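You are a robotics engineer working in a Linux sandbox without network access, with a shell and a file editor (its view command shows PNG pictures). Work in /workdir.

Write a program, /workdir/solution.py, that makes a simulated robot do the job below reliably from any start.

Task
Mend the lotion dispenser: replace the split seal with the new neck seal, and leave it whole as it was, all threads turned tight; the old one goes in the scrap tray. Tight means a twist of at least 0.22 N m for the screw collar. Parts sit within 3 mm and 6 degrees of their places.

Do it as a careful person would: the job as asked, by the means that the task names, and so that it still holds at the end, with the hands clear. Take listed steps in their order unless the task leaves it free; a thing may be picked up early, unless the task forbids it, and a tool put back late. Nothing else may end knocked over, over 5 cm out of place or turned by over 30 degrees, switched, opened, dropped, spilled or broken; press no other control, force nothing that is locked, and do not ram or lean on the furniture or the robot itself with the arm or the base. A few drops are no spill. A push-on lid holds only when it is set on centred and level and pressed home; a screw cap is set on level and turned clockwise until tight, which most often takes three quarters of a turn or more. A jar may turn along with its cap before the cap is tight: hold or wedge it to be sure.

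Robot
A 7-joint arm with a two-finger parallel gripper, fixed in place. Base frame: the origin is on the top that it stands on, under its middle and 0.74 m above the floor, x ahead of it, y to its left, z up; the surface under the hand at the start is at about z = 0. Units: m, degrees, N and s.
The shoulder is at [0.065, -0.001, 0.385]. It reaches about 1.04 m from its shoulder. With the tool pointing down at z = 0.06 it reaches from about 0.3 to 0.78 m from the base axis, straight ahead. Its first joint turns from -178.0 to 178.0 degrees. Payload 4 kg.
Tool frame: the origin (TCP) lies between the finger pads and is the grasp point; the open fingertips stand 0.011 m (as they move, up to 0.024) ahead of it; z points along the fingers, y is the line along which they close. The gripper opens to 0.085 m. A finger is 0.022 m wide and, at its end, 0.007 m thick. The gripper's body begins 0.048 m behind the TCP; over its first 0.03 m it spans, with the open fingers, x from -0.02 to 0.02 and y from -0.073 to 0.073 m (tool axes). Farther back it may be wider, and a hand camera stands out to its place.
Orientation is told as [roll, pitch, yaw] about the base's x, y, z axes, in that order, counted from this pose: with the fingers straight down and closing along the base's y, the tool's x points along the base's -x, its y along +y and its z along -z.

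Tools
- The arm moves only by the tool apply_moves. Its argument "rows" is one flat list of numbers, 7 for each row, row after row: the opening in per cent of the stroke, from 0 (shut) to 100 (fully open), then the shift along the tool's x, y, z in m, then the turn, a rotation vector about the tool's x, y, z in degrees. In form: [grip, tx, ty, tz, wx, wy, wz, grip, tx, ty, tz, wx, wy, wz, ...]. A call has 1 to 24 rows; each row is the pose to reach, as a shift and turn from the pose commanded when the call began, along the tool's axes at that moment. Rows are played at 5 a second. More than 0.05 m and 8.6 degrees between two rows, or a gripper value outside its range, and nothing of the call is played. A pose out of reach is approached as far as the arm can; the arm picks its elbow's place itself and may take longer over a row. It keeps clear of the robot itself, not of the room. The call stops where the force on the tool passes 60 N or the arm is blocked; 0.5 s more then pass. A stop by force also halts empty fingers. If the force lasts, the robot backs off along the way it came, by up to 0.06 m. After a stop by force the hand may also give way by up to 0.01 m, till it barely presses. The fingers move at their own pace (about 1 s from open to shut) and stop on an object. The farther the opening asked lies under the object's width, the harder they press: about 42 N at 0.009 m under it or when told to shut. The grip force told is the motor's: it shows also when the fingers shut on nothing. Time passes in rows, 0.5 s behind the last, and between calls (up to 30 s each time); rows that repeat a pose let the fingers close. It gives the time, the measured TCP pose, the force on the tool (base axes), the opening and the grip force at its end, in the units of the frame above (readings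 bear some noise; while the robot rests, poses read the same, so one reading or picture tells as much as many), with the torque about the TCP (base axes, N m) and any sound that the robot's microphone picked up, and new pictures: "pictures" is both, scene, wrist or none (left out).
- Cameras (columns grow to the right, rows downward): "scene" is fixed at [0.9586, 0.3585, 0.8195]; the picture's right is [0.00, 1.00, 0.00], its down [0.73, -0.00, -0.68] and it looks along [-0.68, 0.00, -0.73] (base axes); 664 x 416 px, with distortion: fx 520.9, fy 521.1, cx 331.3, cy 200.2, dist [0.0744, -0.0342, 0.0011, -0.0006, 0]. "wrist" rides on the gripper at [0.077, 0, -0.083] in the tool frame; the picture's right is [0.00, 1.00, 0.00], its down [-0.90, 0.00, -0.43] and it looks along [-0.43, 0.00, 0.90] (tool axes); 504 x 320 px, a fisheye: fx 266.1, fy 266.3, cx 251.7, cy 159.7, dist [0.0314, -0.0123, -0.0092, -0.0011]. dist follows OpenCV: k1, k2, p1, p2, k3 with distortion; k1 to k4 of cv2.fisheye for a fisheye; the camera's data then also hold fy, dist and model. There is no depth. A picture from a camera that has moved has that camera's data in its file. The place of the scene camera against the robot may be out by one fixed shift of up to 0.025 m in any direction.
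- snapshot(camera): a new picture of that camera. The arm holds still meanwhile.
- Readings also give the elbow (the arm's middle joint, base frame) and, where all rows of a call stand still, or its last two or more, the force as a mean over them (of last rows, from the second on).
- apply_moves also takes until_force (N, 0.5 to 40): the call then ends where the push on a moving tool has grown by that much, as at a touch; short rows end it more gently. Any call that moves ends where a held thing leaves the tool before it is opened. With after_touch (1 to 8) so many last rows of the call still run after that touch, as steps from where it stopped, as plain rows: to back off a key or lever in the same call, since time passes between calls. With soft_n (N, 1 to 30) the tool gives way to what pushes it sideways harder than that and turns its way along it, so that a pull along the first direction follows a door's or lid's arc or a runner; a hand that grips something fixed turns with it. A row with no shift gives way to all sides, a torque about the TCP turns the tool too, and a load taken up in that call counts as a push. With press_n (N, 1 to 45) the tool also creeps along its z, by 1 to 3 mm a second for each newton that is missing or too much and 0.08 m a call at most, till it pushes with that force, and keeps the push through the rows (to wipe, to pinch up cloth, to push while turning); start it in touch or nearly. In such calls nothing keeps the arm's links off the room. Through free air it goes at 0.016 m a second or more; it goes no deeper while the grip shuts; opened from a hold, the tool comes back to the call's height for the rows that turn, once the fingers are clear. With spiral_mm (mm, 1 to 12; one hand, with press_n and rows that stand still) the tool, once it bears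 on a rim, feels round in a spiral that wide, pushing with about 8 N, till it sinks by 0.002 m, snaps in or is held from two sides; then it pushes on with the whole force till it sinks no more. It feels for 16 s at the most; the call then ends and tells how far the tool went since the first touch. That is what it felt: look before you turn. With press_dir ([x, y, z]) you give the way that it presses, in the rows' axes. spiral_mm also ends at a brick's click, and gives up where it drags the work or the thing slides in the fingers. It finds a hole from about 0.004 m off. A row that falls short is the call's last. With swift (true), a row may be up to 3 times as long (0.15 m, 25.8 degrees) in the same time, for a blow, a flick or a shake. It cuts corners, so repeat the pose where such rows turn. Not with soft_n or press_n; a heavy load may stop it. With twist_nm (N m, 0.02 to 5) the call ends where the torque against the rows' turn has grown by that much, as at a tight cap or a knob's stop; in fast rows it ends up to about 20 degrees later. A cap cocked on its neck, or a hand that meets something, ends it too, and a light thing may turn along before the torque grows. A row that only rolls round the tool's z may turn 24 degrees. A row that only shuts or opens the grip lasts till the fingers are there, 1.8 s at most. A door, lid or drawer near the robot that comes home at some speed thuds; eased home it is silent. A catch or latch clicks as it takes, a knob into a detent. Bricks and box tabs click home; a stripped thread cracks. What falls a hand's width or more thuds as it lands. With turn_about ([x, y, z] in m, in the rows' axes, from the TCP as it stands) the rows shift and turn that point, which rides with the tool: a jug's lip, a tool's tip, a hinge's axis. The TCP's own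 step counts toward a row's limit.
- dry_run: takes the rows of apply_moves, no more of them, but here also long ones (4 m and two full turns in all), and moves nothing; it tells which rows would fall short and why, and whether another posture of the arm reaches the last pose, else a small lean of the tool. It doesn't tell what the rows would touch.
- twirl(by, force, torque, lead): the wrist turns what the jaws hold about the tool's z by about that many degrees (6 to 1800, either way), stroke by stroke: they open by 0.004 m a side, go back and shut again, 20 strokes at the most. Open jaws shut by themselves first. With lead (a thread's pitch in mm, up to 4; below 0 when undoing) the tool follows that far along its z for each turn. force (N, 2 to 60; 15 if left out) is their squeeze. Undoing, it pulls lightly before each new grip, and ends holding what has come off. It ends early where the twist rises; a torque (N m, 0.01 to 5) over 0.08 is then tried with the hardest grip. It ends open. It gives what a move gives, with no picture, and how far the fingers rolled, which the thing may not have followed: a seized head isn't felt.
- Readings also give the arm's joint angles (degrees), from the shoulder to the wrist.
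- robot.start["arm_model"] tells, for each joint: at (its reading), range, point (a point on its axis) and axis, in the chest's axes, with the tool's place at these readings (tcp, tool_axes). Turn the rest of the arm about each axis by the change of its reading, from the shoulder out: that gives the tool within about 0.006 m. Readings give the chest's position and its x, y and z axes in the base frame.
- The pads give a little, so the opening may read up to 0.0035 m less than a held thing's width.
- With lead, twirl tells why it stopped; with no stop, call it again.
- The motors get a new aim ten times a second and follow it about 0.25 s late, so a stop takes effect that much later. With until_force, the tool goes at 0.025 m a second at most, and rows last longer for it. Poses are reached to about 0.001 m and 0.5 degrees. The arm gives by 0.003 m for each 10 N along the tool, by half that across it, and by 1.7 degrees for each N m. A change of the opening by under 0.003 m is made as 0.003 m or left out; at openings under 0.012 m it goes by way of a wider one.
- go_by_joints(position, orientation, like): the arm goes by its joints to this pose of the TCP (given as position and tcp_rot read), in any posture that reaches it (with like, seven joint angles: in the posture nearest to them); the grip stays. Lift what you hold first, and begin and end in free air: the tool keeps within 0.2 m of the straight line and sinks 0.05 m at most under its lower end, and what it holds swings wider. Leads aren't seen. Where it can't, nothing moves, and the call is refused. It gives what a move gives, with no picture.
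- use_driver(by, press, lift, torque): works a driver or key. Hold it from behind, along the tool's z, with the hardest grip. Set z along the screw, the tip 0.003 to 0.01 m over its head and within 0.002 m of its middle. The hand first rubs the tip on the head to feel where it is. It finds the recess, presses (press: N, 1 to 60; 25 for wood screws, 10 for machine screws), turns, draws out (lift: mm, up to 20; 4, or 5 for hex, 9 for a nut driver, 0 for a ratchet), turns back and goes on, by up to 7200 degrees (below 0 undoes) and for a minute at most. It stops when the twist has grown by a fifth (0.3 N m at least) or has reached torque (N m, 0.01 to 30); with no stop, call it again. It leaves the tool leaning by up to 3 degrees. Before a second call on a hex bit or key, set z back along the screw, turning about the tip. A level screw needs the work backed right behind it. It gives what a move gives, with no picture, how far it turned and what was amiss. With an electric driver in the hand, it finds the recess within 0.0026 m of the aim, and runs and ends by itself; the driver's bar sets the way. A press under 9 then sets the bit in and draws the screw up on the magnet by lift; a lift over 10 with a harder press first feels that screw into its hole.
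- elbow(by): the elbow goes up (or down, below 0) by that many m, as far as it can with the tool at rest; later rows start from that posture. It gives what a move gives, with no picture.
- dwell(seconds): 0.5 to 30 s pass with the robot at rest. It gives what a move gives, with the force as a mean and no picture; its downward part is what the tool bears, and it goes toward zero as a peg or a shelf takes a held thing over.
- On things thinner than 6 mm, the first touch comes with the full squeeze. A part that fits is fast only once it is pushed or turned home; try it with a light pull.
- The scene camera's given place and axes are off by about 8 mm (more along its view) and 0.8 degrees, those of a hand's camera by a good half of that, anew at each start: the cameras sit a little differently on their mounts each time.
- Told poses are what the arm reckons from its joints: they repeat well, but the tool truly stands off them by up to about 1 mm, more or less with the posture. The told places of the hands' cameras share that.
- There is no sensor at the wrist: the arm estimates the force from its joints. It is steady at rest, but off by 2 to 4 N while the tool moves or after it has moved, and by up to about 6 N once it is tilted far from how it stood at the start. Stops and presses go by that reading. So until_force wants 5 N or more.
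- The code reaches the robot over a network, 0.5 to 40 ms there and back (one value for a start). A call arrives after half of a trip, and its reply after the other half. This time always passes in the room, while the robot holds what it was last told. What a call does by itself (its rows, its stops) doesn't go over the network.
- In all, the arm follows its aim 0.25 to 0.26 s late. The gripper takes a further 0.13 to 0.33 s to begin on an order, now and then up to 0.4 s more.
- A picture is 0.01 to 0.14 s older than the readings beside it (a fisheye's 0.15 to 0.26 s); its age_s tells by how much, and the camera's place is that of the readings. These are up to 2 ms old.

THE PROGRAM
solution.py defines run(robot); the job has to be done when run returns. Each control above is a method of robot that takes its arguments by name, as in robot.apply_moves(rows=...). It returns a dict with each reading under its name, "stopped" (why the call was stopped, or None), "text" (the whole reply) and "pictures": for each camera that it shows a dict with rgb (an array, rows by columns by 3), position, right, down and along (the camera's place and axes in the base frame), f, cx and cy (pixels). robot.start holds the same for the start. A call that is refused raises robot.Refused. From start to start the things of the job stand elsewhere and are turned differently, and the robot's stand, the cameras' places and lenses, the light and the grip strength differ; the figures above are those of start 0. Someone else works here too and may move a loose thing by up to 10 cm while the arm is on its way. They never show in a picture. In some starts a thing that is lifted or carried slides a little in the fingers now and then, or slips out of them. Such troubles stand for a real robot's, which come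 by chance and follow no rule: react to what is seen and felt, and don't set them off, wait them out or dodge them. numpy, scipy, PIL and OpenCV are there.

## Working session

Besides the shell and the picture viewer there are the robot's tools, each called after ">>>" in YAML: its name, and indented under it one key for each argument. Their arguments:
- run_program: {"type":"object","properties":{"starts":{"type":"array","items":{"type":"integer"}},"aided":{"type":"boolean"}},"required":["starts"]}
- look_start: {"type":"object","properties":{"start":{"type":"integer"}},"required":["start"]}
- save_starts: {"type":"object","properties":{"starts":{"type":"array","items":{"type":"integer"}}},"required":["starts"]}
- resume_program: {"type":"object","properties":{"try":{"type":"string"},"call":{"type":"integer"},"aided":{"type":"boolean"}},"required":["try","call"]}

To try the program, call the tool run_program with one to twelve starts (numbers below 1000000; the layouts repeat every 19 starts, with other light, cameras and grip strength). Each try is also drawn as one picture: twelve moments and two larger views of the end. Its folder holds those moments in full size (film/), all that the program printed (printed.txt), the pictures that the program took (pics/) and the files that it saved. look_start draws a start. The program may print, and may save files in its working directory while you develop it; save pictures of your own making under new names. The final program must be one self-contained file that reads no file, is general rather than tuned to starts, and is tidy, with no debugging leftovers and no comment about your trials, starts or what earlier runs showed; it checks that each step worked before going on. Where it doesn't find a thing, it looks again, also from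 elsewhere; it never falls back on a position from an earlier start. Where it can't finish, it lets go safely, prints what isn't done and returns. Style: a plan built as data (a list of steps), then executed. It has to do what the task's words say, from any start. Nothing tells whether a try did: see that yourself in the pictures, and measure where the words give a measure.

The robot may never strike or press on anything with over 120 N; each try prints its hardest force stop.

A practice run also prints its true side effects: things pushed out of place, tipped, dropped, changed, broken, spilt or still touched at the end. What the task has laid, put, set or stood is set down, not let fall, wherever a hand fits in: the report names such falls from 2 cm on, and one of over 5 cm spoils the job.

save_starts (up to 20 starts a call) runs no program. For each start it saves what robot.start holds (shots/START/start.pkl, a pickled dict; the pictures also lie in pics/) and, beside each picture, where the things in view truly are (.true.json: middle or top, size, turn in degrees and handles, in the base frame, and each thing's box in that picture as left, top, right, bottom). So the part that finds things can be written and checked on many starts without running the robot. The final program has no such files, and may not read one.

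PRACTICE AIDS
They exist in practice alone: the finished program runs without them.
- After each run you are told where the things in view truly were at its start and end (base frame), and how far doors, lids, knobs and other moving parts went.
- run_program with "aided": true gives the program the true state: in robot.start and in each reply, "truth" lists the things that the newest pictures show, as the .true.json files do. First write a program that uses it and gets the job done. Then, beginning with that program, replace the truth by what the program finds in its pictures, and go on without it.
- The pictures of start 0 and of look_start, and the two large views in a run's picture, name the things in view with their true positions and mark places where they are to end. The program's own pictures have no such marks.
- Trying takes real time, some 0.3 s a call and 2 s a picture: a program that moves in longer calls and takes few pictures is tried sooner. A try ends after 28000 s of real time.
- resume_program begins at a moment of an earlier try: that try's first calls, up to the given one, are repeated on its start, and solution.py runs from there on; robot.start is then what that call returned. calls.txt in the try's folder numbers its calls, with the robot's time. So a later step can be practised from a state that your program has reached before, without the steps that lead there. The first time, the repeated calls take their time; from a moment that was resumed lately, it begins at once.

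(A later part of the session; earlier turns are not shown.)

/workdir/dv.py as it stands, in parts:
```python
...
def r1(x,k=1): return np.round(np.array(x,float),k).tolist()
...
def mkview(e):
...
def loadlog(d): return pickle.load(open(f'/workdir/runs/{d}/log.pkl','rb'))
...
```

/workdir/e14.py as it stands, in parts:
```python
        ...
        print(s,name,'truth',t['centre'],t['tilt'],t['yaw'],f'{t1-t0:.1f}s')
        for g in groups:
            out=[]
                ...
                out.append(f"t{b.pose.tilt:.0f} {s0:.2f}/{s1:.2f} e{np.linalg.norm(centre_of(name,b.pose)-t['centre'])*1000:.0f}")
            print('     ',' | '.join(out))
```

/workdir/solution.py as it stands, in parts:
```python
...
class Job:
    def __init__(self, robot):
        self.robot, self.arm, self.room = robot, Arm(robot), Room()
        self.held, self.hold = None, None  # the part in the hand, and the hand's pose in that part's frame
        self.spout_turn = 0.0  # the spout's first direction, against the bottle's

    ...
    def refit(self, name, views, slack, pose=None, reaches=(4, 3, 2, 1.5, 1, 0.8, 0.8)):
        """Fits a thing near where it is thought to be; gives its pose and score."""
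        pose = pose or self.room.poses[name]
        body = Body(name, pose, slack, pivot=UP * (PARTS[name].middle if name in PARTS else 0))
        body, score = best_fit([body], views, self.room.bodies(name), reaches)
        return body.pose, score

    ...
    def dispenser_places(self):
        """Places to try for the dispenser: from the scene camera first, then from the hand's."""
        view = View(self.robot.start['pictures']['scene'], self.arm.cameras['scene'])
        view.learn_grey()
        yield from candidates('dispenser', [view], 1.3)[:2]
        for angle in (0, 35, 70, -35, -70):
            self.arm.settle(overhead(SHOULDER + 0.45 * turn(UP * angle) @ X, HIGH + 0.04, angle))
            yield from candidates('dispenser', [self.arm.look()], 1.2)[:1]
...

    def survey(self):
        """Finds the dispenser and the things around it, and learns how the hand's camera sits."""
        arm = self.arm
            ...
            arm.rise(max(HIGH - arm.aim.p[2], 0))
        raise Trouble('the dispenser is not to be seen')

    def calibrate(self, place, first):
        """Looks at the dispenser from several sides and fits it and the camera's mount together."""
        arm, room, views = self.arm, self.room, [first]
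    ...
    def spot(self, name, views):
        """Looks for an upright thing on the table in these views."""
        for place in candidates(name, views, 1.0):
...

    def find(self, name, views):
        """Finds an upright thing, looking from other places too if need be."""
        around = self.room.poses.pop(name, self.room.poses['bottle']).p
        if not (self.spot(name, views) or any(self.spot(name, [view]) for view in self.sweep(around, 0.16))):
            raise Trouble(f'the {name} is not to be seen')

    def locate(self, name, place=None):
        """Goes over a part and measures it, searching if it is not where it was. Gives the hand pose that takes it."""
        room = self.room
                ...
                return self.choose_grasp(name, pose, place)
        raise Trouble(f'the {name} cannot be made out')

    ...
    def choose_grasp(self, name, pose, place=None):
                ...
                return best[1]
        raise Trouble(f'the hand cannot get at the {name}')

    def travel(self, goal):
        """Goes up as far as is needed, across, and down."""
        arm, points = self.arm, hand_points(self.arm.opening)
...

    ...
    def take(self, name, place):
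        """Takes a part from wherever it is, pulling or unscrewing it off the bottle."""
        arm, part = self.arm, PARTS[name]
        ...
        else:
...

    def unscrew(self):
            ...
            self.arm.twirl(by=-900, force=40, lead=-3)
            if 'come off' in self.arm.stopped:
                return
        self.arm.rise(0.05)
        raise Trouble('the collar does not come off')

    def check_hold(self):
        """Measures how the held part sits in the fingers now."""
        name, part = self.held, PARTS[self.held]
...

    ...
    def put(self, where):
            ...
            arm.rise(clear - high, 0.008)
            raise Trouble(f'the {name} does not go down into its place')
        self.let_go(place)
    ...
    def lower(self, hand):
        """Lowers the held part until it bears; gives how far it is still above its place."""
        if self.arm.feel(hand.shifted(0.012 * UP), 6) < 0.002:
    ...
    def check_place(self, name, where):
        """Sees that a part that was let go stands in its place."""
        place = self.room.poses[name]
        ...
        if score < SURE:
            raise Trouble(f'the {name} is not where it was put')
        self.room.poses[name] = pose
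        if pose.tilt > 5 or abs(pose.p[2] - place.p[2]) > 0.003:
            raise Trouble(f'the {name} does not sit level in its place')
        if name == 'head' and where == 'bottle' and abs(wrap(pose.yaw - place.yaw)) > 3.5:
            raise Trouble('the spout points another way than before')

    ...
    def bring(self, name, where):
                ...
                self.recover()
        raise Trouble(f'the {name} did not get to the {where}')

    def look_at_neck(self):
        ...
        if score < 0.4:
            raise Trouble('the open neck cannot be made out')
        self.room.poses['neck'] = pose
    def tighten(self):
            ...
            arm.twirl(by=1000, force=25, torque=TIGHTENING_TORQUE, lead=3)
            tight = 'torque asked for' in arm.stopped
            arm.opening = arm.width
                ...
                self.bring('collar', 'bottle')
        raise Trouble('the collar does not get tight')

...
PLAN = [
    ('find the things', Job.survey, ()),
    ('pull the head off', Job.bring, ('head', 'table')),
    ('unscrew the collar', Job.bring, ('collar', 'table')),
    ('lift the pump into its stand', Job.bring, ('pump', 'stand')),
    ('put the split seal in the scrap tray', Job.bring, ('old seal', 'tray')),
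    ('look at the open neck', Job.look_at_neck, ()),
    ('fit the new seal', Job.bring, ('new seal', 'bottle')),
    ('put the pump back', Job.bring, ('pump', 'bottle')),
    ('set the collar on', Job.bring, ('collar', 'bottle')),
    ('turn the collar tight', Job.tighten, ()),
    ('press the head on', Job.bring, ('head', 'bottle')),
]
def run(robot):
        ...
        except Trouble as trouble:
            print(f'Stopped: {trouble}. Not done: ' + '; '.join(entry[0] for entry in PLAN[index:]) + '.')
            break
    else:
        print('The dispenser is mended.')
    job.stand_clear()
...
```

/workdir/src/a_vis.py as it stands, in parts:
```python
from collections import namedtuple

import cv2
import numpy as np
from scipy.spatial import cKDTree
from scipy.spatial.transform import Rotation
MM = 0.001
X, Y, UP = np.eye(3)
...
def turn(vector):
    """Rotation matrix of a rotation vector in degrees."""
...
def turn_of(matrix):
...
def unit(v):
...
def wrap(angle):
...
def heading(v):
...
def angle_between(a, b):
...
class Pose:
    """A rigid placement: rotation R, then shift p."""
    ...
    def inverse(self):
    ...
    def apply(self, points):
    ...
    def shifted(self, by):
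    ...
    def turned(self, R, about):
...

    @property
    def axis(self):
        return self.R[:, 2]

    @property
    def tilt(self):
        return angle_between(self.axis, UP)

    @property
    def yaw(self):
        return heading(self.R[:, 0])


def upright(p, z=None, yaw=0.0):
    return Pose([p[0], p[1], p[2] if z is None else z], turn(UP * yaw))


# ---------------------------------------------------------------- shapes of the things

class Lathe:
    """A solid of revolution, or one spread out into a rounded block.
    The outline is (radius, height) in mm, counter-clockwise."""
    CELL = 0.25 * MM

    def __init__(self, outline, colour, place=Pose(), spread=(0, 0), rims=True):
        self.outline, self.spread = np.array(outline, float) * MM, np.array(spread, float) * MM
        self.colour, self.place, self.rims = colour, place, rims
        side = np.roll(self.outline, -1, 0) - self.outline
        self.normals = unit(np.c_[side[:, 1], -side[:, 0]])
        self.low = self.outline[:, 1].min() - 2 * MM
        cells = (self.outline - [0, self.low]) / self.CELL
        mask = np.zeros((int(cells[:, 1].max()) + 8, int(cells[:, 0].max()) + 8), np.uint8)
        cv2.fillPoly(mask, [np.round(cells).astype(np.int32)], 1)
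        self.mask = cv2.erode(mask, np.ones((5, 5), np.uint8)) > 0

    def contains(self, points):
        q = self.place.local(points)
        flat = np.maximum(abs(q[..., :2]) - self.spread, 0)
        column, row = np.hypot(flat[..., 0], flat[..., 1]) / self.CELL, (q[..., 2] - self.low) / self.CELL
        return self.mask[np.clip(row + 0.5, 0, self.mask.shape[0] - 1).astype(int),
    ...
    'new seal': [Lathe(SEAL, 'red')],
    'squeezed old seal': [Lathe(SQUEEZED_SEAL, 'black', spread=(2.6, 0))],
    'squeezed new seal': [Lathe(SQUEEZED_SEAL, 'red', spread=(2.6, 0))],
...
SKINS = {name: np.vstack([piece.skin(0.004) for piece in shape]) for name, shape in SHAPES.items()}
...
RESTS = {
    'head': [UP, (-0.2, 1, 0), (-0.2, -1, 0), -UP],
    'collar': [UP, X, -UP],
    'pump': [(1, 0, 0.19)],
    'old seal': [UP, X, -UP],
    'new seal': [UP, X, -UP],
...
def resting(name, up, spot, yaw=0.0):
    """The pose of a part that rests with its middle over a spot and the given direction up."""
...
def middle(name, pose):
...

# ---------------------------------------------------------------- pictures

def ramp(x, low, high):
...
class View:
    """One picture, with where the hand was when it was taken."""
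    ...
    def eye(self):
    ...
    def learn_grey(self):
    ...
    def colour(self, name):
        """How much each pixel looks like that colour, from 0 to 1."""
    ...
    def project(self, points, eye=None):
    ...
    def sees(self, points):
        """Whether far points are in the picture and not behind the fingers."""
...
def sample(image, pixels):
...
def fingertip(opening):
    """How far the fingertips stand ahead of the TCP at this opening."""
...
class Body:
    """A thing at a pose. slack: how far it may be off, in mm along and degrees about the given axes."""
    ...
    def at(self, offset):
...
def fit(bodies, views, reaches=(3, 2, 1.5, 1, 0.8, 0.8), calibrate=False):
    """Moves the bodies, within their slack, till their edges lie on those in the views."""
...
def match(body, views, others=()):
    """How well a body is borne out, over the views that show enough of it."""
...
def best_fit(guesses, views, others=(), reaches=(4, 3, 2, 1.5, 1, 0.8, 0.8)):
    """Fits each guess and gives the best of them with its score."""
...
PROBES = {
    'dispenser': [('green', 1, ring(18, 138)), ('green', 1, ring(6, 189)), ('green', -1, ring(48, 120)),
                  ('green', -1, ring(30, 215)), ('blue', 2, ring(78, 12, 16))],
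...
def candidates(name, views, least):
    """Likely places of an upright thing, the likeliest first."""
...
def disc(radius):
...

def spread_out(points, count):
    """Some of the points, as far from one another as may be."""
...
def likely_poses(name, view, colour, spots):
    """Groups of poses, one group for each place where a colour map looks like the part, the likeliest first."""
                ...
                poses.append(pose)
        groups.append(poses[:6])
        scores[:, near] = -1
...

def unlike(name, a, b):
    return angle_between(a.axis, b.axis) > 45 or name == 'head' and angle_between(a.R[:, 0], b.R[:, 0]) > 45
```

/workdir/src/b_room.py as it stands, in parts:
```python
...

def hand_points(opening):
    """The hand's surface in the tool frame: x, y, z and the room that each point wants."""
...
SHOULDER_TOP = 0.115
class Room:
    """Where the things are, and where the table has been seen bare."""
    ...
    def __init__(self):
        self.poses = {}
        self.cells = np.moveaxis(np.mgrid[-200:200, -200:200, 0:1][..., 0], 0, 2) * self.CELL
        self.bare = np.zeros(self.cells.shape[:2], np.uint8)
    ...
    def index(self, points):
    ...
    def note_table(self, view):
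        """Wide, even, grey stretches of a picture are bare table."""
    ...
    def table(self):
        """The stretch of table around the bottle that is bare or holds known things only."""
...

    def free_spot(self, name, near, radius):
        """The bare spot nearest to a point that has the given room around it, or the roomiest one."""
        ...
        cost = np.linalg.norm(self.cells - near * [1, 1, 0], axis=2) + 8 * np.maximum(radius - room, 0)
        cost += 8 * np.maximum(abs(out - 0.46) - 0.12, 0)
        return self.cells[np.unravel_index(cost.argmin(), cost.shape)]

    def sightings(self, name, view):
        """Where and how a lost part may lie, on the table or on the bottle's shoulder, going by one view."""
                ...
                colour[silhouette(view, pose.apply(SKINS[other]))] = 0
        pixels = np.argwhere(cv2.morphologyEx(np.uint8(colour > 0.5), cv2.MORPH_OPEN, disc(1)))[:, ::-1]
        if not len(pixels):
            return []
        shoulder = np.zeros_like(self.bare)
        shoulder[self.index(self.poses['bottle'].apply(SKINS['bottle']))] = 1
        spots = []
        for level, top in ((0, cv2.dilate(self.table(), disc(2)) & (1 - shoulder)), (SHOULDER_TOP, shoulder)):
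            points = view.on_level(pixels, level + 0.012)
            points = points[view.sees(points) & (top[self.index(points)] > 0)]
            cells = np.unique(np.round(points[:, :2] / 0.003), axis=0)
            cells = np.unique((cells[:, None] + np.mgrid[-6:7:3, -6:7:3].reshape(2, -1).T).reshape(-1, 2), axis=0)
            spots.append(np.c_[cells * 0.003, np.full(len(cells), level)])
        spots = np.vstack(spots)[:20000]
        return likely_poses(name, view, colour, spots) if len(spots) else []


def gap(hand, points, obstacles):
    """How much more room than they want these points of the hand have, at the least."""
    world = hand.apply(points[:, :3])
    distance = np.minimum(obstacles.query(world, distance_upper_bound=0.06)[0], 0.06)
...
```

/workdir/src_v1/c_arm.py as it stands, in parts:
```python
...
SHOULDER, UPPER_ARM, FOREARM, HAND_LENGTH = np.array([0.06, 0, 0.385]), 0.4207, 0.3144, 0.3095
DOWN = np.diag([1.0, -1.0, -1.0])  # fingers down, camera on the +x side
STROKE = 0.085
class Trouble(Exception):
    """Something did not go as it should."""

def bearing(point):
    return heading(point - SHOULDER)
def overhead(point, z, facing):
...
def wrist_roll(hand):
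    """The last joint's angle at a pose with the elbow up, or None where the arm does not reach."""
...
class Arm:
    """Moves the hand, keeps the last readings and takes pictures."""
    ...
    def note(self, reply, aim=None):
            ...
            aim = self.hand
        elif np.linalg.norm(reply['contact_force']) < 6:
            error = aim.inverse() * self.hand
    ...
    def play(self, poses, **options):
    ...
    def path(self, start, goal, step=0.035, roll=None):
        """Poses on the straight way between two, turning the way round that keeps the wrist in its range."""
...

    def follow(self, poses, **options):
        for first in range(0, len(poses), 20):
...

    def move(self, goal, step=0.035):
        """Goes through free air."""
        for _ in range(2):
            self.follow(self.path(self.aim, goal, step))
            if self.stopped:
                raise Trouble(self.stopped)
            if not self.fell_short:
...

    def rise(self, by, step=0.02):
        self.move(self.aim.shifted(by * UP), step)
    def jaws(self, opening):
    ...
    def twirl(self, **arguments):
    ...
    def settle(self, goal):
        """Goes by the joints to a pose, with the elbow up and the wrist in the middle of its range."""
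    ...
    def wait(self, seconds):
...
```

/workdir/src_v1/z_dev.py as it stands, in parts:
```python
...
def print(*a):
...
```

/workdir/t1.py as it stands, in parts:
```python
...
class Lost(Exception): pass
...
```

View /workdir/v/m.png

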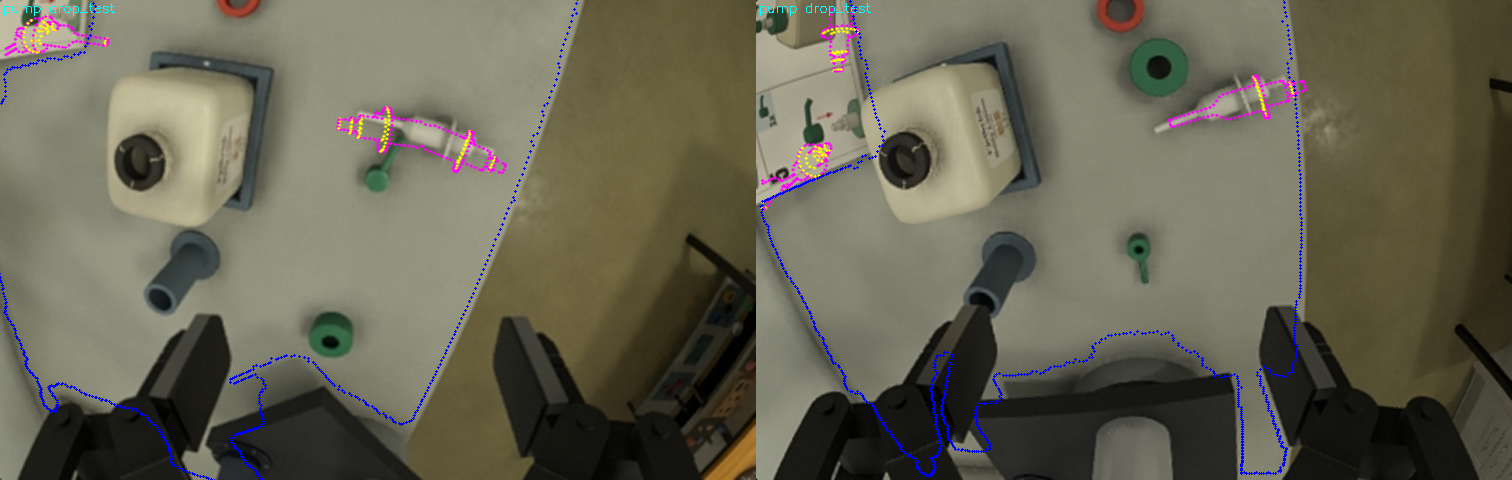

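```bash
cd /workdir && python3 - <<'E'
s=open('src/a_vis.py').read()
a=s.index("def spread_out("); b=s.index("def unlike(")
s=s[:a]+'''def likely_poses(name, chart, cells):
    """Lays a part's footprints over a chart of its colour. For each place that looks like the part,
    gives how much so and the poses that it may have there."""
    size, ways, scores = np.linalg.norm(cells[1, 0] - cells[0, 0]), [], []
    for up in RESTS[name]:
        for yaw in range(0, 360, 360 if name != 'head' and abs(up[2]) == 1 else 10):
            print_ = np.zeros((81, 81), np.uint8)
            skin = resting(name, up, np.zeros(3), yaw).apply(SKINS[name])
            print_[tuple(np.round(skin[:, :2] / size).astype(int).T + 40)] = 1
            inside = cv2.morphologyEx(print_, cv2.MORPH_CLOSE, np.ones((2, 2), np.uint8))
            covered, spilt = (cv2.filter2D(chart, -1, np.float32(kernel), borderType=cv2.BORDER_CONSTANT)
                              for kernel in (inside, cv2.dilate(inside, disc(5)) - inside))
            ways.append((up, yaw))
            scores.append(np.float16(covered / (inside.sum() + spilt)).ravel())
    scores, spots, groups = np.array(scores), cells.reshape(-1, 3), []
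    top = scores.max(0)
    while len(groups) < 4 and top.max() > 0.2:
        near = np.flatnonzero(np.linalg.norm(spots - spots[top.argmax()], axis=1) < 0.05)
        local, poses = scores[:, near], []
        for way in np.argsort(-local.max(1)):
            pose = resting(name, ways[way][0], spots[near[local[way].argmax()]], ways[way][1])
            if local[way].max() > 0.7 * top.max() and all(unlike(name, pose, other) for other in poses):
                poses.append(pose)
        groups.append((float(top.max()), poses[:6]))
        top[near] = 0
    return groups


'''+s[b:]
s=s.replace("print_","marks")
open('src/a_vis.py','w').write(s)
s=open('src/b_room.py').read()
a=s.index("        pixels = np.argwhere(cv2.morphologyEx(np.uint8(colour > 0.5)"); b=s.index("def gap(hand")
s=s[:a]+'''        shoulder = np.zeros_like(self.bare)
        shoulder[self.index(self.poses['bottle'].apply(SKINS['bottle']))] = 1
        groups = []
        for level, top in ((0, cv2.dilate(self.table(), disc(1)) & (1 - shoulder)), (SHOULDER_TOP, shoulder)):
            spots = self.cells[top > 0] + (level + 0.012) * UP
            spots = spots[view.sees(spots) & (sample(colour, view.project(spots[:, None]))[:, 0] > 0.5)]
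            if len(spots) > 3:
                low, high = spots.min(0) - 0.04, spots.max(0) + 0.04
                cells = np.moveaxis(np.mgrid[low[0]:high[0]:0.0025, low[1]:high[1]:0.0025, 0:1][..., 0], 0, 2) + level * UP
                flat = cells.reshape(-1, 3) + 0.012 * UP
                mask = ((top[self.index(flat)] > 0) & view.sees(flat)).reshape(cells.shape[:2])
                groups += likely_poses(name, sample(colour, view.project(cells + 0.012 * UP)) * mask, cells)
        return sorted(groups, key=lambda group: -group[0])


'''+s[b:]
open('src/b_room.py','w').write(s)
s=open('e14.py').read()
s=s.replace("for g in groups:","for gs,g in groups:").replace("print('     ',","print('     %.2f'%gs,")
open('e14.py','w').write(s)
E
python3 e14.py pump head collar "old seal" "new seal" | cut -c1-150
```

```text
1 pump truth [0.479, -0.562, -0.723] 79 104.0 0.5s
     0.41 t76 0.42/0.00 e1306 | t79 0.36/0.00 e1287 | t80 0.27/0.00 e1290 | t78 0.31/0.00 e1302 | t80 0.30/0.00 e1281 | t80 0.45/0.00 e1307
     0.28 t77 0.38/0.00 e1306 | t79 0.36/0.00 e1287 | t80 0.27/0.00 e1290 | t78 0.31/0.00 e1302 | t80 0.30/0.00 e1281 | t80 0.44/0.00 e1306
     0.23 t76 0.46/0.00 e1306 | t80 0.36/0.00 e1304 | t79 0.38/0.00 e1284 | t82 0.26/0.00 e1323 | t79 0.19/0.00 e1292 | t77 0.44/0.00 e1310
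     0.20 t77 0.38/0.00 e1306 | t79 0.36/0.00 e1287 | t80 0.27/0.00 e1290 | t78 0.31/0.00 e1302 | t80 0.30/0.00 e1281 | t80 0.45/0.00 e1307
1 head truth [0.648, -0.015, 0.011] 0 26.0 0.8s
     0.77 t1 0.90/0.95 e1 | t177 0.88/0.77 e1 | t91 0.63/0.60 e3 | t92 0.66/0.42 e4
1 collar truth [0.358, -0.002, 0.014] 180 5.0 0.4s
     0.69 t1 0.75/0.78 e1 | t179 0.81/0.83 e1 | t95 0.32/0.24 e26 | t84 0.34/0.23 e24 | t94 0.29/0.23 e27 | t85 0.31/0.21 e25
     0.39 t89 0.15/0.00 e267 | t92 0.16/0.00 e267 | t89 0.18/0.00 e273 | t90 0.17/0.00 e273 | t88 0.19/0.00 e265 | t91 0.23/0.00 e287
     0.21 t1 0.76/0.78 e1 | t179 0.80/0.83 e1 | t95 0.32/0.24 e26 | t84 0.34/0.23 e24 | t94 0.29/0.23 e27 | t85 0.31/0.21 e25
3 pump truth [0.384, 0.23, 0.017] 79 14.0 0.5s
     0.60 t80 0.62/0.94 e1 | t82 0.51/0.45 e33
     0.35 t79 0.79/0.94 e1 | t81 0.56/0.42 e23 | t79 0.34/0.24 e26 | t77 0.41/0.27 e11 | t78 0.25/0.16 e9 | t78 0.48/0.44 e22
     0.32 t80 0.86/0.94 e1 | t82 0.51/0.45 e33 | t76 0.34/0.25 e28 | t78 0.37/0.26 e36 | t81 0.45/0.33 e26 | t72 0.26/0.20 e5
3 head truth [0.373, 0.177, 0.009] 101 -83.0 0.4s
     0.74 t93 0.91/0.92 e2 | t176 0.63/0.56 e2 | t4 0.77/0.71 e3 | t88 0.67/0.62 e3 | t86 0.41/0.36 e34 | t90 0.35/0.37 e32
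3 collar truth [1.971, -1.014, -0.712] 90 146.0 0.1s
     0.55 t87 0.20/0.00 e2131 | t93 0.22/0.00 e2131 | t91 0.31/0.00 e2137 | t90 0.26/0.00 e2138 | t91 0.29/0.00 e2145 | t90 0.20/0.00 e2121
3 old seal truth [0.443, 0.223, 0.008] 180 -149.0 0.9s
     0.64 t177 0.77/0.78 e1 | t7 0.94/0.74 e1 | t91 0.28/0.18 e18 | t96 0.48/0.30 e18 | t89 0.37/0.26 e18 | t89 0.36/0.38 e18
     0.64 t89 0.41/0.00 e402 | t92 0.22/0.00 e410 | t90 0.38/0.00 e433
     0.62 t89 0.38/0.00 e489 | t90 0.19/0.00 e489 | t90 0.12/0.00 e453 | t90 0.26/0.00 e458
     0.57 t90 0.00/0.00 e283 | t90 0.00/0.00 e284
     0.43 t94 0.18/0.00 e252 | t89 0.02/0.00 e250 | t91 0.18/0.00 e245 | t88 0.15/0.00 e251 | t89 0.09/0.00 e250 | t91 0.29/0.00 e253
3 new seal truth [0.409, 0.198, 0.016] 159 -116.0 0.1s
     0.66 t8 0.77/0.78 e9 | t172 0.66/0.66 e5 | t87 0.67/0.44 e10 | t91 0.45/0.28 e16 | t91 0.34/0.33 e11 | t92 0.64/0.60 e12
9 pump truth [0.37, 0.41, 0.017] 79 37.0 0.5s
     0.51 t80 0.82/0.90 e1 | t80 0.70/0.43 e34
     0.30 t80 0.83/0.90 e1 | t82 0.53/0.32 e25 | t75 0.26/0.17 e23 | t79 0.25/0.11 e2 | t79 0.23/0.11 e15 | t78 0.42/0.36 e30
     0.27 t80 0.82/0.90 e1 | t80 0.70/0.43 e34 | t76 0.29/0.17 e29 | t77 0.20/0.11 e4 | t83 0.28/0.22 e20 | t78 0.28/0.20 e25
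     0.27 t78 0.27/0.00 e418 | t78 0.29/0.00 e384
9 head truth [0.327, 0.403, 0.011] 0 33.0 0.4s
     0.81 t177 0.79/0.77 e2 | t1 0.86/0.91 e1 | t88 0.85/0.67 e3 | t90 0.71/0.54 e2
9 collar truth [0.146, 0.244, 0.014] 0 130.0 0.3s
     0.66 t0 0.88/0.00 e2 | t178 0.83/0.00 e2 | t92 0.71/0.00 e17 | t88 0.68/0.00 e17 | t94 0.69/0.00 e17 | t88 0.70/0.00 e16
     0.47 t93 0.39/0.00 e242 | t87 0.24/0.00 e243 | t91 0.18/0.00 e216 | t87 0.34/0.00 e242 | t90 0.15/0.00 e223 | t92 0.16/0.00 e215
     0.24 t0 0.88/0.00 e2 | t177 0.84/0.00 e2 | t92 0.71/0.00 e17 | t88 0.68/0.00 e17 | t94 0.69/0.00 e17 | t88 0.70/0.00 e16
9 old seal truth [0.315, 0.472, 0.012] 169 -140.0 0.7s
     0.59 t8 0.98/0.88 e6 | t168 0.84/0.82 e2 | t91 0.45/0.26 e12 | t92 0.55/0.41 e14 | t83 0.58/0.45 e9 | t95 0.54/0.48 e12
     0.55 t90 0.00/0.00 e253 | t90 0.00/0.00 e258 | t180 0.00/0.00 e260 | t0 0.00/0.00 e260 | t90 0.00/0.00 e255 | t90 0.00/0.00 e261
     0.53 t91 0.26/0.00 e207 | t91 0.16/0.00 e211 | t91 0.32/0.00 e204 | t91 0.14/0.00 e204
     0.51 t90 0.00/0.00 e266 | t90 0.00/0.00 e266 | t90 0.41/0.00 e260 | t90 0.57/0.00 e263 | t90 0.37/0.00 e261 | t90 0.36/0.00 e260
     0.49 t90 0.38/0.00 e574 | t90 0.44/0.00 e570 | t90 0.37/0.00 e575 | t90 0.35/0.00 e566 | t90 0.34/0.00 e564 | t90 0.40/0.00 e560
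9 new seal truth [0.346, 0.486, 0.018] 150 26.0 0.1s
     0.76 t11 0.95/0.76 e10 | t170 0.73/0.63 e11 | t99 0.43/0.15 e20 | t87 0.25/0.25 e20 | t95 0.47/0.15 e20
10 pump truth [0.423, -0.156, 0.017] 79 16.0 0.5s
     0.51 t80 0.83/0.93 e0 | t74 0.61/0.34 e36
     0.31 t80 0.77/0.93 e0 | t74 0.61/0.34 e36
     0.30 t80 0.87/0.93 e0 | t80 0.46/0.32 e24 | t74 0.27/0.13 e9 | t81 0.30/0.16 e7 | t77 0.30/0.15 e27 | t80 0.29/0.17 e11
10 head truth [0.261, -0.048, 0.011] 180 179.0 0.4s
     0.73 t90 0.70/0.00 e2 | t1 0.86/0.00 e1 | t180 0.91/0.00 e1 | t89 0.67/0.00 e3 | t90 0.38/0.00 e36 | t1 0.53/0.00 e37
10 collar truth [0.468, -0.102, 0.014] 0 156.0 0.2s
     0.80 t176 1.00/0.66 e2 | t1 0.67/0.80 e1 | t89 0.44/0.32 e10 | t88 0.41/0.30 e10 | t90 0.41/0.14 e18 | t92 0.37/0.12 e18
     0.50 t90 0.44/0.00 e209 | t92 0.15/0.00 e210 | t89 0.22/0.00 e187 | t89 0.23/0.00 e206 | t91 0.19/0.00 e196 | t88 0.22/0.00 e204
10 old seal truth [0.401, -0.199, 0.008] 180 53.0 0.7s
     0.71 t90 0.24/0.00 e547 | t90 0.18/0.00 e551
     0.65 t1 1.00/0.90 e5 | t178 0.89/0.84 e1 | t88 0.38/0.39 e15 | t88 0.40/0.21 e17 | t89 0.32/0.28 e17 | t88 0.39/0.29 e17
     0.65 t91 0.05/0.00 e670 | t89 0.07/0.00 e668
     0.64 t89 0.52/0.00 e357 | t89 0.38/0.00 e359 | t90 0.09/0.00 e358 | t91 0.41/0.00 e355 | t88 0.39/0.00 e363
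     0.45 t88 0.06/0.00 e334 | t93 0.20/0.00 e336 | t91 0.13/0.00 e331 | t90 0.10/0.00 e329 | t90 0.15/0.00 e335 | t90 0.32/0.00 e338
10 new seal truth [0.38, -0.087, 0.008] 180 73.0 0.1s
     0.77 t1 0.96/0.93 e4 | t178 0.77/0.85 e1
12 pump truth [0.399, 0.416, 0.019] 85 119.0 0.5s
     0.49 t86 0.88/0.76 e2 | t81 0.56/0.31 e35
     0.29 t86 0.88/0.76 e2 | t81 0.56/0.31 e35 | t78 0.25/0.19 e27 | t80 0.41/0.16 e17 | t78 0.32/0.17 e33 | t80 0.25/0.13 e2
     0.27 t80 0.22/0.00 e341 | t78 0.33/0.00 e370
     0.24 t77 0.25/0.00 e262 | t81 0.25/0.00 e274 | t80 0.21/0.00 e266 | t77 0.34/0.00 e278 | t79 0.36/0.00 e295 | t79 0.25/0.00 e248
12 head truth [0.292, 0.258, 0.009] 90 -161.0 0.4s
     0.71 t88 0.92/0.93 e2 | t8 0.71/0.57 e2 | t172 0.59/0.54 e4 | t96 0.67/0.49 e5 | t93 0.45/0.49 e39 | t87 0.50/0.52 e40
12 collar truth [0.351, 0.382, 0.014] 0 -155.0 0.2s
     0.86 t175 0.90/0.68 e2 | t0 0.86/0.80 e2
     0.54 t93 0.28/0.00 e142 | t86 0.28/0.00 e144 | t89 0.20/0.00 e144 | t92 0.21/0.00 e142 | t89 0.19/0.00 e133 | t89 0.17/0.00 e134
12 old seal truth [0.338, 0.383, 0.033] 29 35.0 0.6s
     0.64 t3 0.74/0.40 e26 | t178 0.63/0.35 e26 | t87 0.40/0.31 e15 | t89 0.30/0.24 e19 | t88 0.41/0.41 e12 | t94 0.48/0.40 e19
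     0.57 t90 0.45/0.00 e536 | t91 0.39/0.00 e537 | t90 0.41/0.00 e544 | t90 0.34/0.00 e493 | t90 0.40/0.00 e496 | t91 0.38/0.00 e497
     0.56 t90 0.01/0.00 e287 | t91 0.00/0.00 e283 | t89 0.00/0.00 e285 | t91 0.00/0.00 e292 | t89 0.00/0.00 e285 | t91 0.00/0.00 e291
     0.53 t90 0.32/0.00 e486 | t90 0.33/0.00 e489 | t90 0.38/0.00 e495 | t92 0.31/0.00 e523 | t91 0.33/0.00 e493 | t89 0.30/0.00 e497
     0.22 t89 0.17/0.00 e205 | t90 0.02/0.00 e206 | t89 0.03/0.00 e207 | t90 0.04/0.00 e200 | t90 0.08/0.00 e205 | t89 0.03/0.00 e198
12 new seal truth [0.339, 0.382, 0.05] 28 -16.0 0.1s
     0.66 t3 0.91/0.37 e42 | t176 0.62/0.39 e44 | t89 0.58/0.39 e32 | t86 0.38/0.46 e34 | t94 0.64/0.45 e27 | t80 0.67/0.37 e28
14 pump truth [0.435, -0.09, 0.017] 80 -13.0 0.3s
     0.61 t80 0.87/0.81 e1 | t78 0.62/0.42 e33
     0.33 t80 0.86/0.81 e1 | t78 0.62/0.42 e33 | t76 0.39/0.27 e25 | t77 0.30/0.22 e8 | t82 0.23/0.18 e26 | t81 0.26/0.20 e14
     0.27 t80 0.86/0.81 e1 | t78 0.37/0.25 e17 | t77 0.37/0.23 e16 | t80 0.20/0.18 e13 | t77 0.30/0.20 e7 | t80 0.29/0.19 e17
     0.23 t81 0.27/0.00 e325 | t79 0.33/0.00 e361 | t79 0.23/0.00 e335 | t83 0.22/0.00 e339 | t79 0.28/0.00 e351 | t80 0.15/0.00 e335
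14 head truth [0.524, -0.081, 0.011] 180 -133.0 0.4s
     0.77 t178 0.93/0.87 e0 | t7 0.81/0.69 e1 | t92 0.53/0.51 e3 | t92 0.59/0.51 e4
14 collar truth [0.459, -0.131, 0.014] 0 158.0 0.1s
     0.86 t173 0.86/0.73 e2 | t1 1.00/0.82 e1
     0.51 t87 0.41/0.00 e96 | t93 0.33/0.00 e93 | t87 0.16/0.00 e108 | t93 0.22/0.00 e120 | t89 0.19/0.00 e117 | t89 0.11/0.00 e106
14 old seal truth [0.408, -0.077, 0.014] 23 16.0 0.8s
     0.62 t90 0.39/0.00 e492 | t91 0.39/0.00 e485 | t90 0.40/0.00 e511 | t89 0.36/0.00 e507
     0.61 t90 0.00/0.00 e205 | t90 0.00/0.00 e205 | t90 0.00/0.00 e207 | t90 0.00/0.00 e206
     0.54 t178 0.61/0.45 e7 | t8 0.66/0.63 e5 | t89 0.50/0.34 e10 | t89 0.47/0.27 e10 | t92 0.37/0.29 e9 | t85 0.41/0.27 e13
     0.53 t89 0.00/0.00 e252 | t90 0.02/0.00 e253 | t90 0.00/0.00 e253 | t90 0.00/0.00 e259 | t90 0.00/0.00 e264 | t90 0.00/0.00 e264
     0.43 t89 0.18/0.00 e186 | t91 0.07/0.00 e185 | t92 0.10/0.00 e184 | t89 0.08/0.00 e184 | t89 0.24/0.00 e190 | t90 0.17/0.00 e185
```

```bash
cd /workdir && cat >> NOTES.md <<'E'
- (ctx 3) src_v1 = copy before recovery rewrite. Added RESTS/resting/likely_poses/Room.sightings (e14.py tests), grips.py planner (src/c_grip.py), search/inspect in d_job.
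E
cat > src/c_grip.py <<'E'


# ---------------------------------------------------------------- ways to grip

# For each part: the stretch of its axis where it may be gripped and the middle of a plain grip, the height of the
# TCP in that grip, its width there, the opening that clears it and the opening that holds it.
Part = namedtuple('Part', 'low high middle tcp width open shut')
PARTS = {
    'head': Part(0.0, 0.020, 0.012, 0.0265, 0.026, 0.050, 0.0),
    'collar': Part(0.0, 0.028, 0.019, 0.029, 0.056, 0.075, 0.0),
    'pump': Part(0.003, 0.027, 0.018, 0.033, 0.022, 0.050, 0.0),
    'old seal': Part(0.006, 0.0156, 0.012, 0.0298, 0.045, 0.057, 0.039),
    'new seal': Part(0.006, 0.0156, 0.012, 0.0298, 0.045, 0.057, 0.040),
}
APPROACH, TIP_ROOM, MOST_LEAN = 0.045, 0.002, 66

# A pose in which a part may be let go: on what, how far the hand may lean there, and how far above it at the most.
Stop = namedtuple('Stop', 'where pose lean drop')
Grips = namedtuple('Grips', 'p R cost family')


@lru_cache
def grips(name):
    """All hand poses, in a part's frame, whose pads close across its axis. A round part's are not spun about it."""
    part, skin = PARTS[name], SKINS[name]
    tip, line = fingertip(part.width), np.arange(part.low, part.high, MM)[:, None] * UP
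    shifts = np.mgrid[-15:16:3, 0:1, -6:1:3].reshape(3, -1).T * MM

    def contact(points):
        inside = np.minimum(0.011 - abs(points[..., 0]), tip - points[..., 2])
        return ramp(inside, 0, 0.004).sum(-1)

    plain, found = Pose(part.tcp * UP, DOWN), []
    ways = [(twist, lean) for twist in (range(-180, 180, 15) if name == 'head' else [0]) for lean in range(-180, 180, 5)]
    for family, (twist, lean) in enumerate(ways):
        hold = plain.turned(turn(UP * twist) @ turn(Y * lean), part.middle * UP)
        firm = np.minimum(contact(hold.local(line) - shifts[:, None]) / contact(plain.local(line)), 1)
        x, y, z = np.moveaxis(hold.local(skin) - shifts[:, None], -1, 0)
        hit = (z < -0.042) | (abs(y) > part.width / 2 + 0.002) & (abs(x) < 0.0135) & (z < tip + 0.0025)
        found += [(hold.apply(shift), hold.R, 60 * (1 - share) + np.linalg.norm(shift) / MM + min(abs(twist), 30), family)
                  for shift, share in zip(shifts[~hit.any(1)], firm[~hit.any(1)]) if share > 0.33]
    return Grips(*map(np.array, zip(*found)))


@lru_cache
def hand_corners(name):
    """The outermost points of the hand, open and shut on a part, in the tool frame."""
    points = np.vstack([hand_points(opening) for opening in (PARTS[name].open, PARTS[name].width)])
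    points = points[:, :3] + (points[:, 3:] - MM) * unit(points[:, :3] * [1, 1, 0])
    return points[ConvexHull(points).vertices]


def lean_and_room(name, pose, p, R):
    """For holds on a part at a pose: how far the hand leans, and how high its lowest point is over the table."""
    up = pose.R[2] @ R
    lowest = pose.p[2] + p @ pose.R[2] + (up @ hand_corners(name).T).min(-1)
    return np.degrees(np.arccos(np.clip(-up[..., 2], -1, 1))), lowest


def lean_cost(lean):
    return lean * (1 + lean / 40)


def awkwardness(hand, points, obstacles):
    """What a hand pose costs for the wrist's range and for want of room; infinite where it cannot be."""
    back = hand.shifted(-APPROACH * hand.axis)
    rolls = [wrist_roll(pose) for pose in (hand, back, hand.shifted(0.12 * UP))]
    if None in rolls or max(map(abs, rolls)) > 166:
        return np.inf
    aside = min(gap(pose, points, obstacles)[0] for pose in (hand, back))
    return abs(rolls[0]) / 15 + 1000 * max(0.015 - aside, 0) if aside > 0 else np.inf


def hand_for(name, stop, hold, obstacles, near=None):
    """The best hand pose that has a part at a stop in a given hold, and its cost."""
    lean, room = lean_and_room(name, stop.pose, hold.p, hold.R)
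    drop = max(TIP_ROOM - room, 0)
    best = np.inf, None
    if lean < stop.lean + 8 and drop < stop.drop + 0.003:
        hand, points = (stop.pose * hold).shifted(drop * UP), hand_points(PARTS[name].open)
        pivot = middle(name, stop.pose)
        spins = heading((near.R if near else turn(UP * bearing(pivot)) @ DOWN)[:, 1]) - heading(hand.R[:, 1])
        for angle in [0] if name == 'head' and stop.where == 'bottle' else np.arange(-180, 180, 15):
            spun = hand if name == 'head' and stop.where == 'bottle' else hand.turned(turn(UP * (spins + angle)), pivot)
            cost = awkwardness(spun, points, obstacles) + (abs(angle) / 12 if near else 0)
            if cost < best[0]:
                best = cost, spun
    return best


def spun_poses(name, pose):
    """The poses that a part has as well as this one, since it is round."""
    if name == 'head':
        return [pose]
    level = unit(np.cross(UP, pose.axis)) if 4 < pose.tilt < 176 else turn(UP * bearing(pose.p)) @ Y
    return [squared(name, pose, level) * Pose(R=turn(UP * angle)) for angle in range(0, 360, 15)]


def squared(name, pose, y):
    """A round part's pose, spun about its axis so that its y lies along a direction."""
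    x = unit(np.cross(y, pose.axis))
    return pose if name == 'head' else Pose(pose.p, np.column_stack([x, np.cross(pose.axis, x), pose.axis]))


def plan_grip(name, pose, around, stop=None, around_stop=None):
    """The cheapest hand pose that takes a part at a pose and can bring it to a stop, and its cost."""
    ways, points = grips(name), hand_points(PARTS[name].open)
    base = ways.cost
    if stop:
        lean, room = lean_and_room(name, stop.pose, ways.p, ways.R)
        drop = np.maximum(TIP_ROOM - room, 0)
        base = np.where((lean <= stop.lean) & (drop <= stop.drop), base + lean_cost(lean) + 4 * drop / MM, np.inf)
    options = []
    for spun in spun_poses(name, pose):
        lean, room = lean_and_room(name, spun, ways.p, ways.R)
        bound = np.where((lean <= MOST_LEAN) & (room >= TIP_ROOM), base + lean_cost(lean), np.inf)
        order = np.argsort(bound)[:np.isfinite(bound).sum()]
        options += [(bound[i], i, spun) for i in order[np.unique(ways.family[order], return_index=True)[1]]]
    best, at_stop = (np.inf, None), {}
    for bound, i, spun in sorted(options, key=lambda option: option[0]):
        if bound >= best[0]:
            break
        hold = Pose(ways.p[i], ways.R[i])
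        cost = bound + awkwardness(spun * hold, points, around)
        if stop and cost < best[0]:
            if i not in at_stop:
                at_stop[i] = hand_for(name, stop, hold, around_stop)[0]
            cost += at_stop[i]
        if cost < best[0]:
            best = cost, spun * hold
    return best
E
python3 - <<'E'
s=open('src/a_vis.py').read()
s=s.replace("from collections import namedtuple\n","from collections import namedtuple\nfrom functools import lru_cache\n").replace("import cKDTree","import ConvexHull, cKDTree")
open('src/a_vis.py','w').write(s)
s=open('src/b_room.py').read()
s=s.replace("def hand_points(opening):","@lru_cache\ndef hand_points(opening):")
s=s.replace("""        self.poses = {}
        self.cells""","""        self.poses, self.blocked = {}, []
        self.cells""")
s=s.replace("""        cost += 8 * np.maximum(abs(out - 0.46) - 0.12, 0)
""","""        cost += 8 * np.maximum(abs(out - 0.46) - 0.12, 0)
        for point in self.blocked:
            cost += np.linalg.norm(self.cells - point * [1, 1, 0], axis=2) < radius
""")
s=s.replace('''    def free_spot(self''','''    def around(self, name, pose):
        """All that the hand must keep off while it has a part at this pose: not what that is stacked on."""
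        stacked = [other for other, at in self.poses.items()
                   if other not in ('bottle', 'tray') and np.linalg.norm((at.p - pose.p)[:2]) < 0.012 < pose.p[2] - 0.08]
        return self.obstacles(name, *stacked)

    def free_spot(self''')
open('src/b_room.py','w').write(s)
s=open('src/c_arm.py').read()
a=s.index("    def move(self"); b=s.index("    def rise(")
s=s[:a]+'''    @property
    def gripping(self):
        return self.reply['grip_force'] > 1 and self.width > 0.012

    def follow(self, goal, step, **options):
        """Goes straight toward a pose. Where the grip has given way for a moment, goes on if the thing is still held."""
        for _ in range(6):
            poses = self.path(self.aim, goal, step)
            for first in range(0, len(poses), 20):
                self.play(poses[first:first + 20], **options)
                if self.stopped or self.fell_short:
                    break
            if 'left the tool' not in self.stopped:
                return
            self.wait(1)
            if not self.gripping:
                break
        raise Trouble('it has slipped out of the fingers')

    def move(self, goal, step=0.035):
        """Goes through free air."""
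        for _ in range(2):
            self.follow(goal, step)
            if self.stopped:
                raise Trouble(self.stopped)
            if not self.fell_short:
                return
        if np.linalg.norm(self.hand.p - goal.p) > 0.006 or np.linalg.norm(turn_of(self.hand.R.T @ goal.R)) > 4:
            raise OutOfReach('the arm does not reach there')

    def feel(self, goal, force=8, step=0.008):
        """Goes slowly until a touch, and gives how far short of the goal that was."""
        self.follow(goal, step, until_force=force)
        return np.linalg.norm(self.hand.p - goal.p)

    def back_off(self, by):
        self.move(self.aim.shifted(-by * self.aim.axis), 0.02)

'''+s[b:]
a=s.index("    def follow(self, poses"); b=s.index("    @property\n    def gripping")
s=s[:a]+s[b:]
s=s.replace('''def bearing(point):''','''class OutOfReach(Trouble):
    """The arm has fallen short of a pose."""


def bearing(point):''')
open('src/c_arm.py','w').write(s)
E
cat > src/d_job.py <<'E'


# ---------------------------------------------------------------- the job

# Heights at which the parts sit on the bottle, and how far above that they are clear of it.
SEATS = {'old seal': 0.127, 'new seal': 0.127, 'pump': 0.143, 'collar': 0.121, 'head': 0.178}
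CLEAR = {'old seal': 0.025, 'new seal': 0.025, 'pump': 0.11, 'collar': 0.075, 'head': 0.026}
THREAD_START, STAND_TOP, TRAY_FLOOR, HIGH = 0.1275, 0.102, 0.004, 0.37
TIGHTENING_TORQUE = 0.55
LIKELY, SURE = 0.5, 0.62  # scores from which a fit may be the thing, and is taken for it without more ado


def on_table(slack, yaw=0):
    return slack, slack, 0, 0, 0, yaw


class Job:
    def __init__(self, robot):
        self.robot, self.arm, self.room = robot, Arm(robot), Room()
        self.held = None  # the part in the hand
        self.hold = self.first_hold = None  # the hand's pose in that part's frame, now and when it was taken
        self.spout_turn = 0.0  # the spout's first direction, against the bottle's
        self.last_seen = None  # where to begin looking for a part that is lost

    # ------------------------------------------------------------ looking

    def look(self):
        view = self.arm.look()
        if not self.held:
            self.room.note_table(view)
        return view

    def others(self, name):
        """The things that may hide this one."""
        return self.room.bodies(name) + ([Body(self.held, self.arm.hand * self.hold.inverse())] if self.held else [])

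    def refit(self, name, views, slack, pose=None):
        """Fits a thing near where it is thought to be; gives its pose and score."""
        body = Body(name, pose or self.room.poses[name], slack, pivot=UP * (PARTS[name].middle if name in PARTS else 0))
        body, score = best_fit([body], views, self.others(name))
        return body.pose, score

    def look_at(self, point, height, facing=0):
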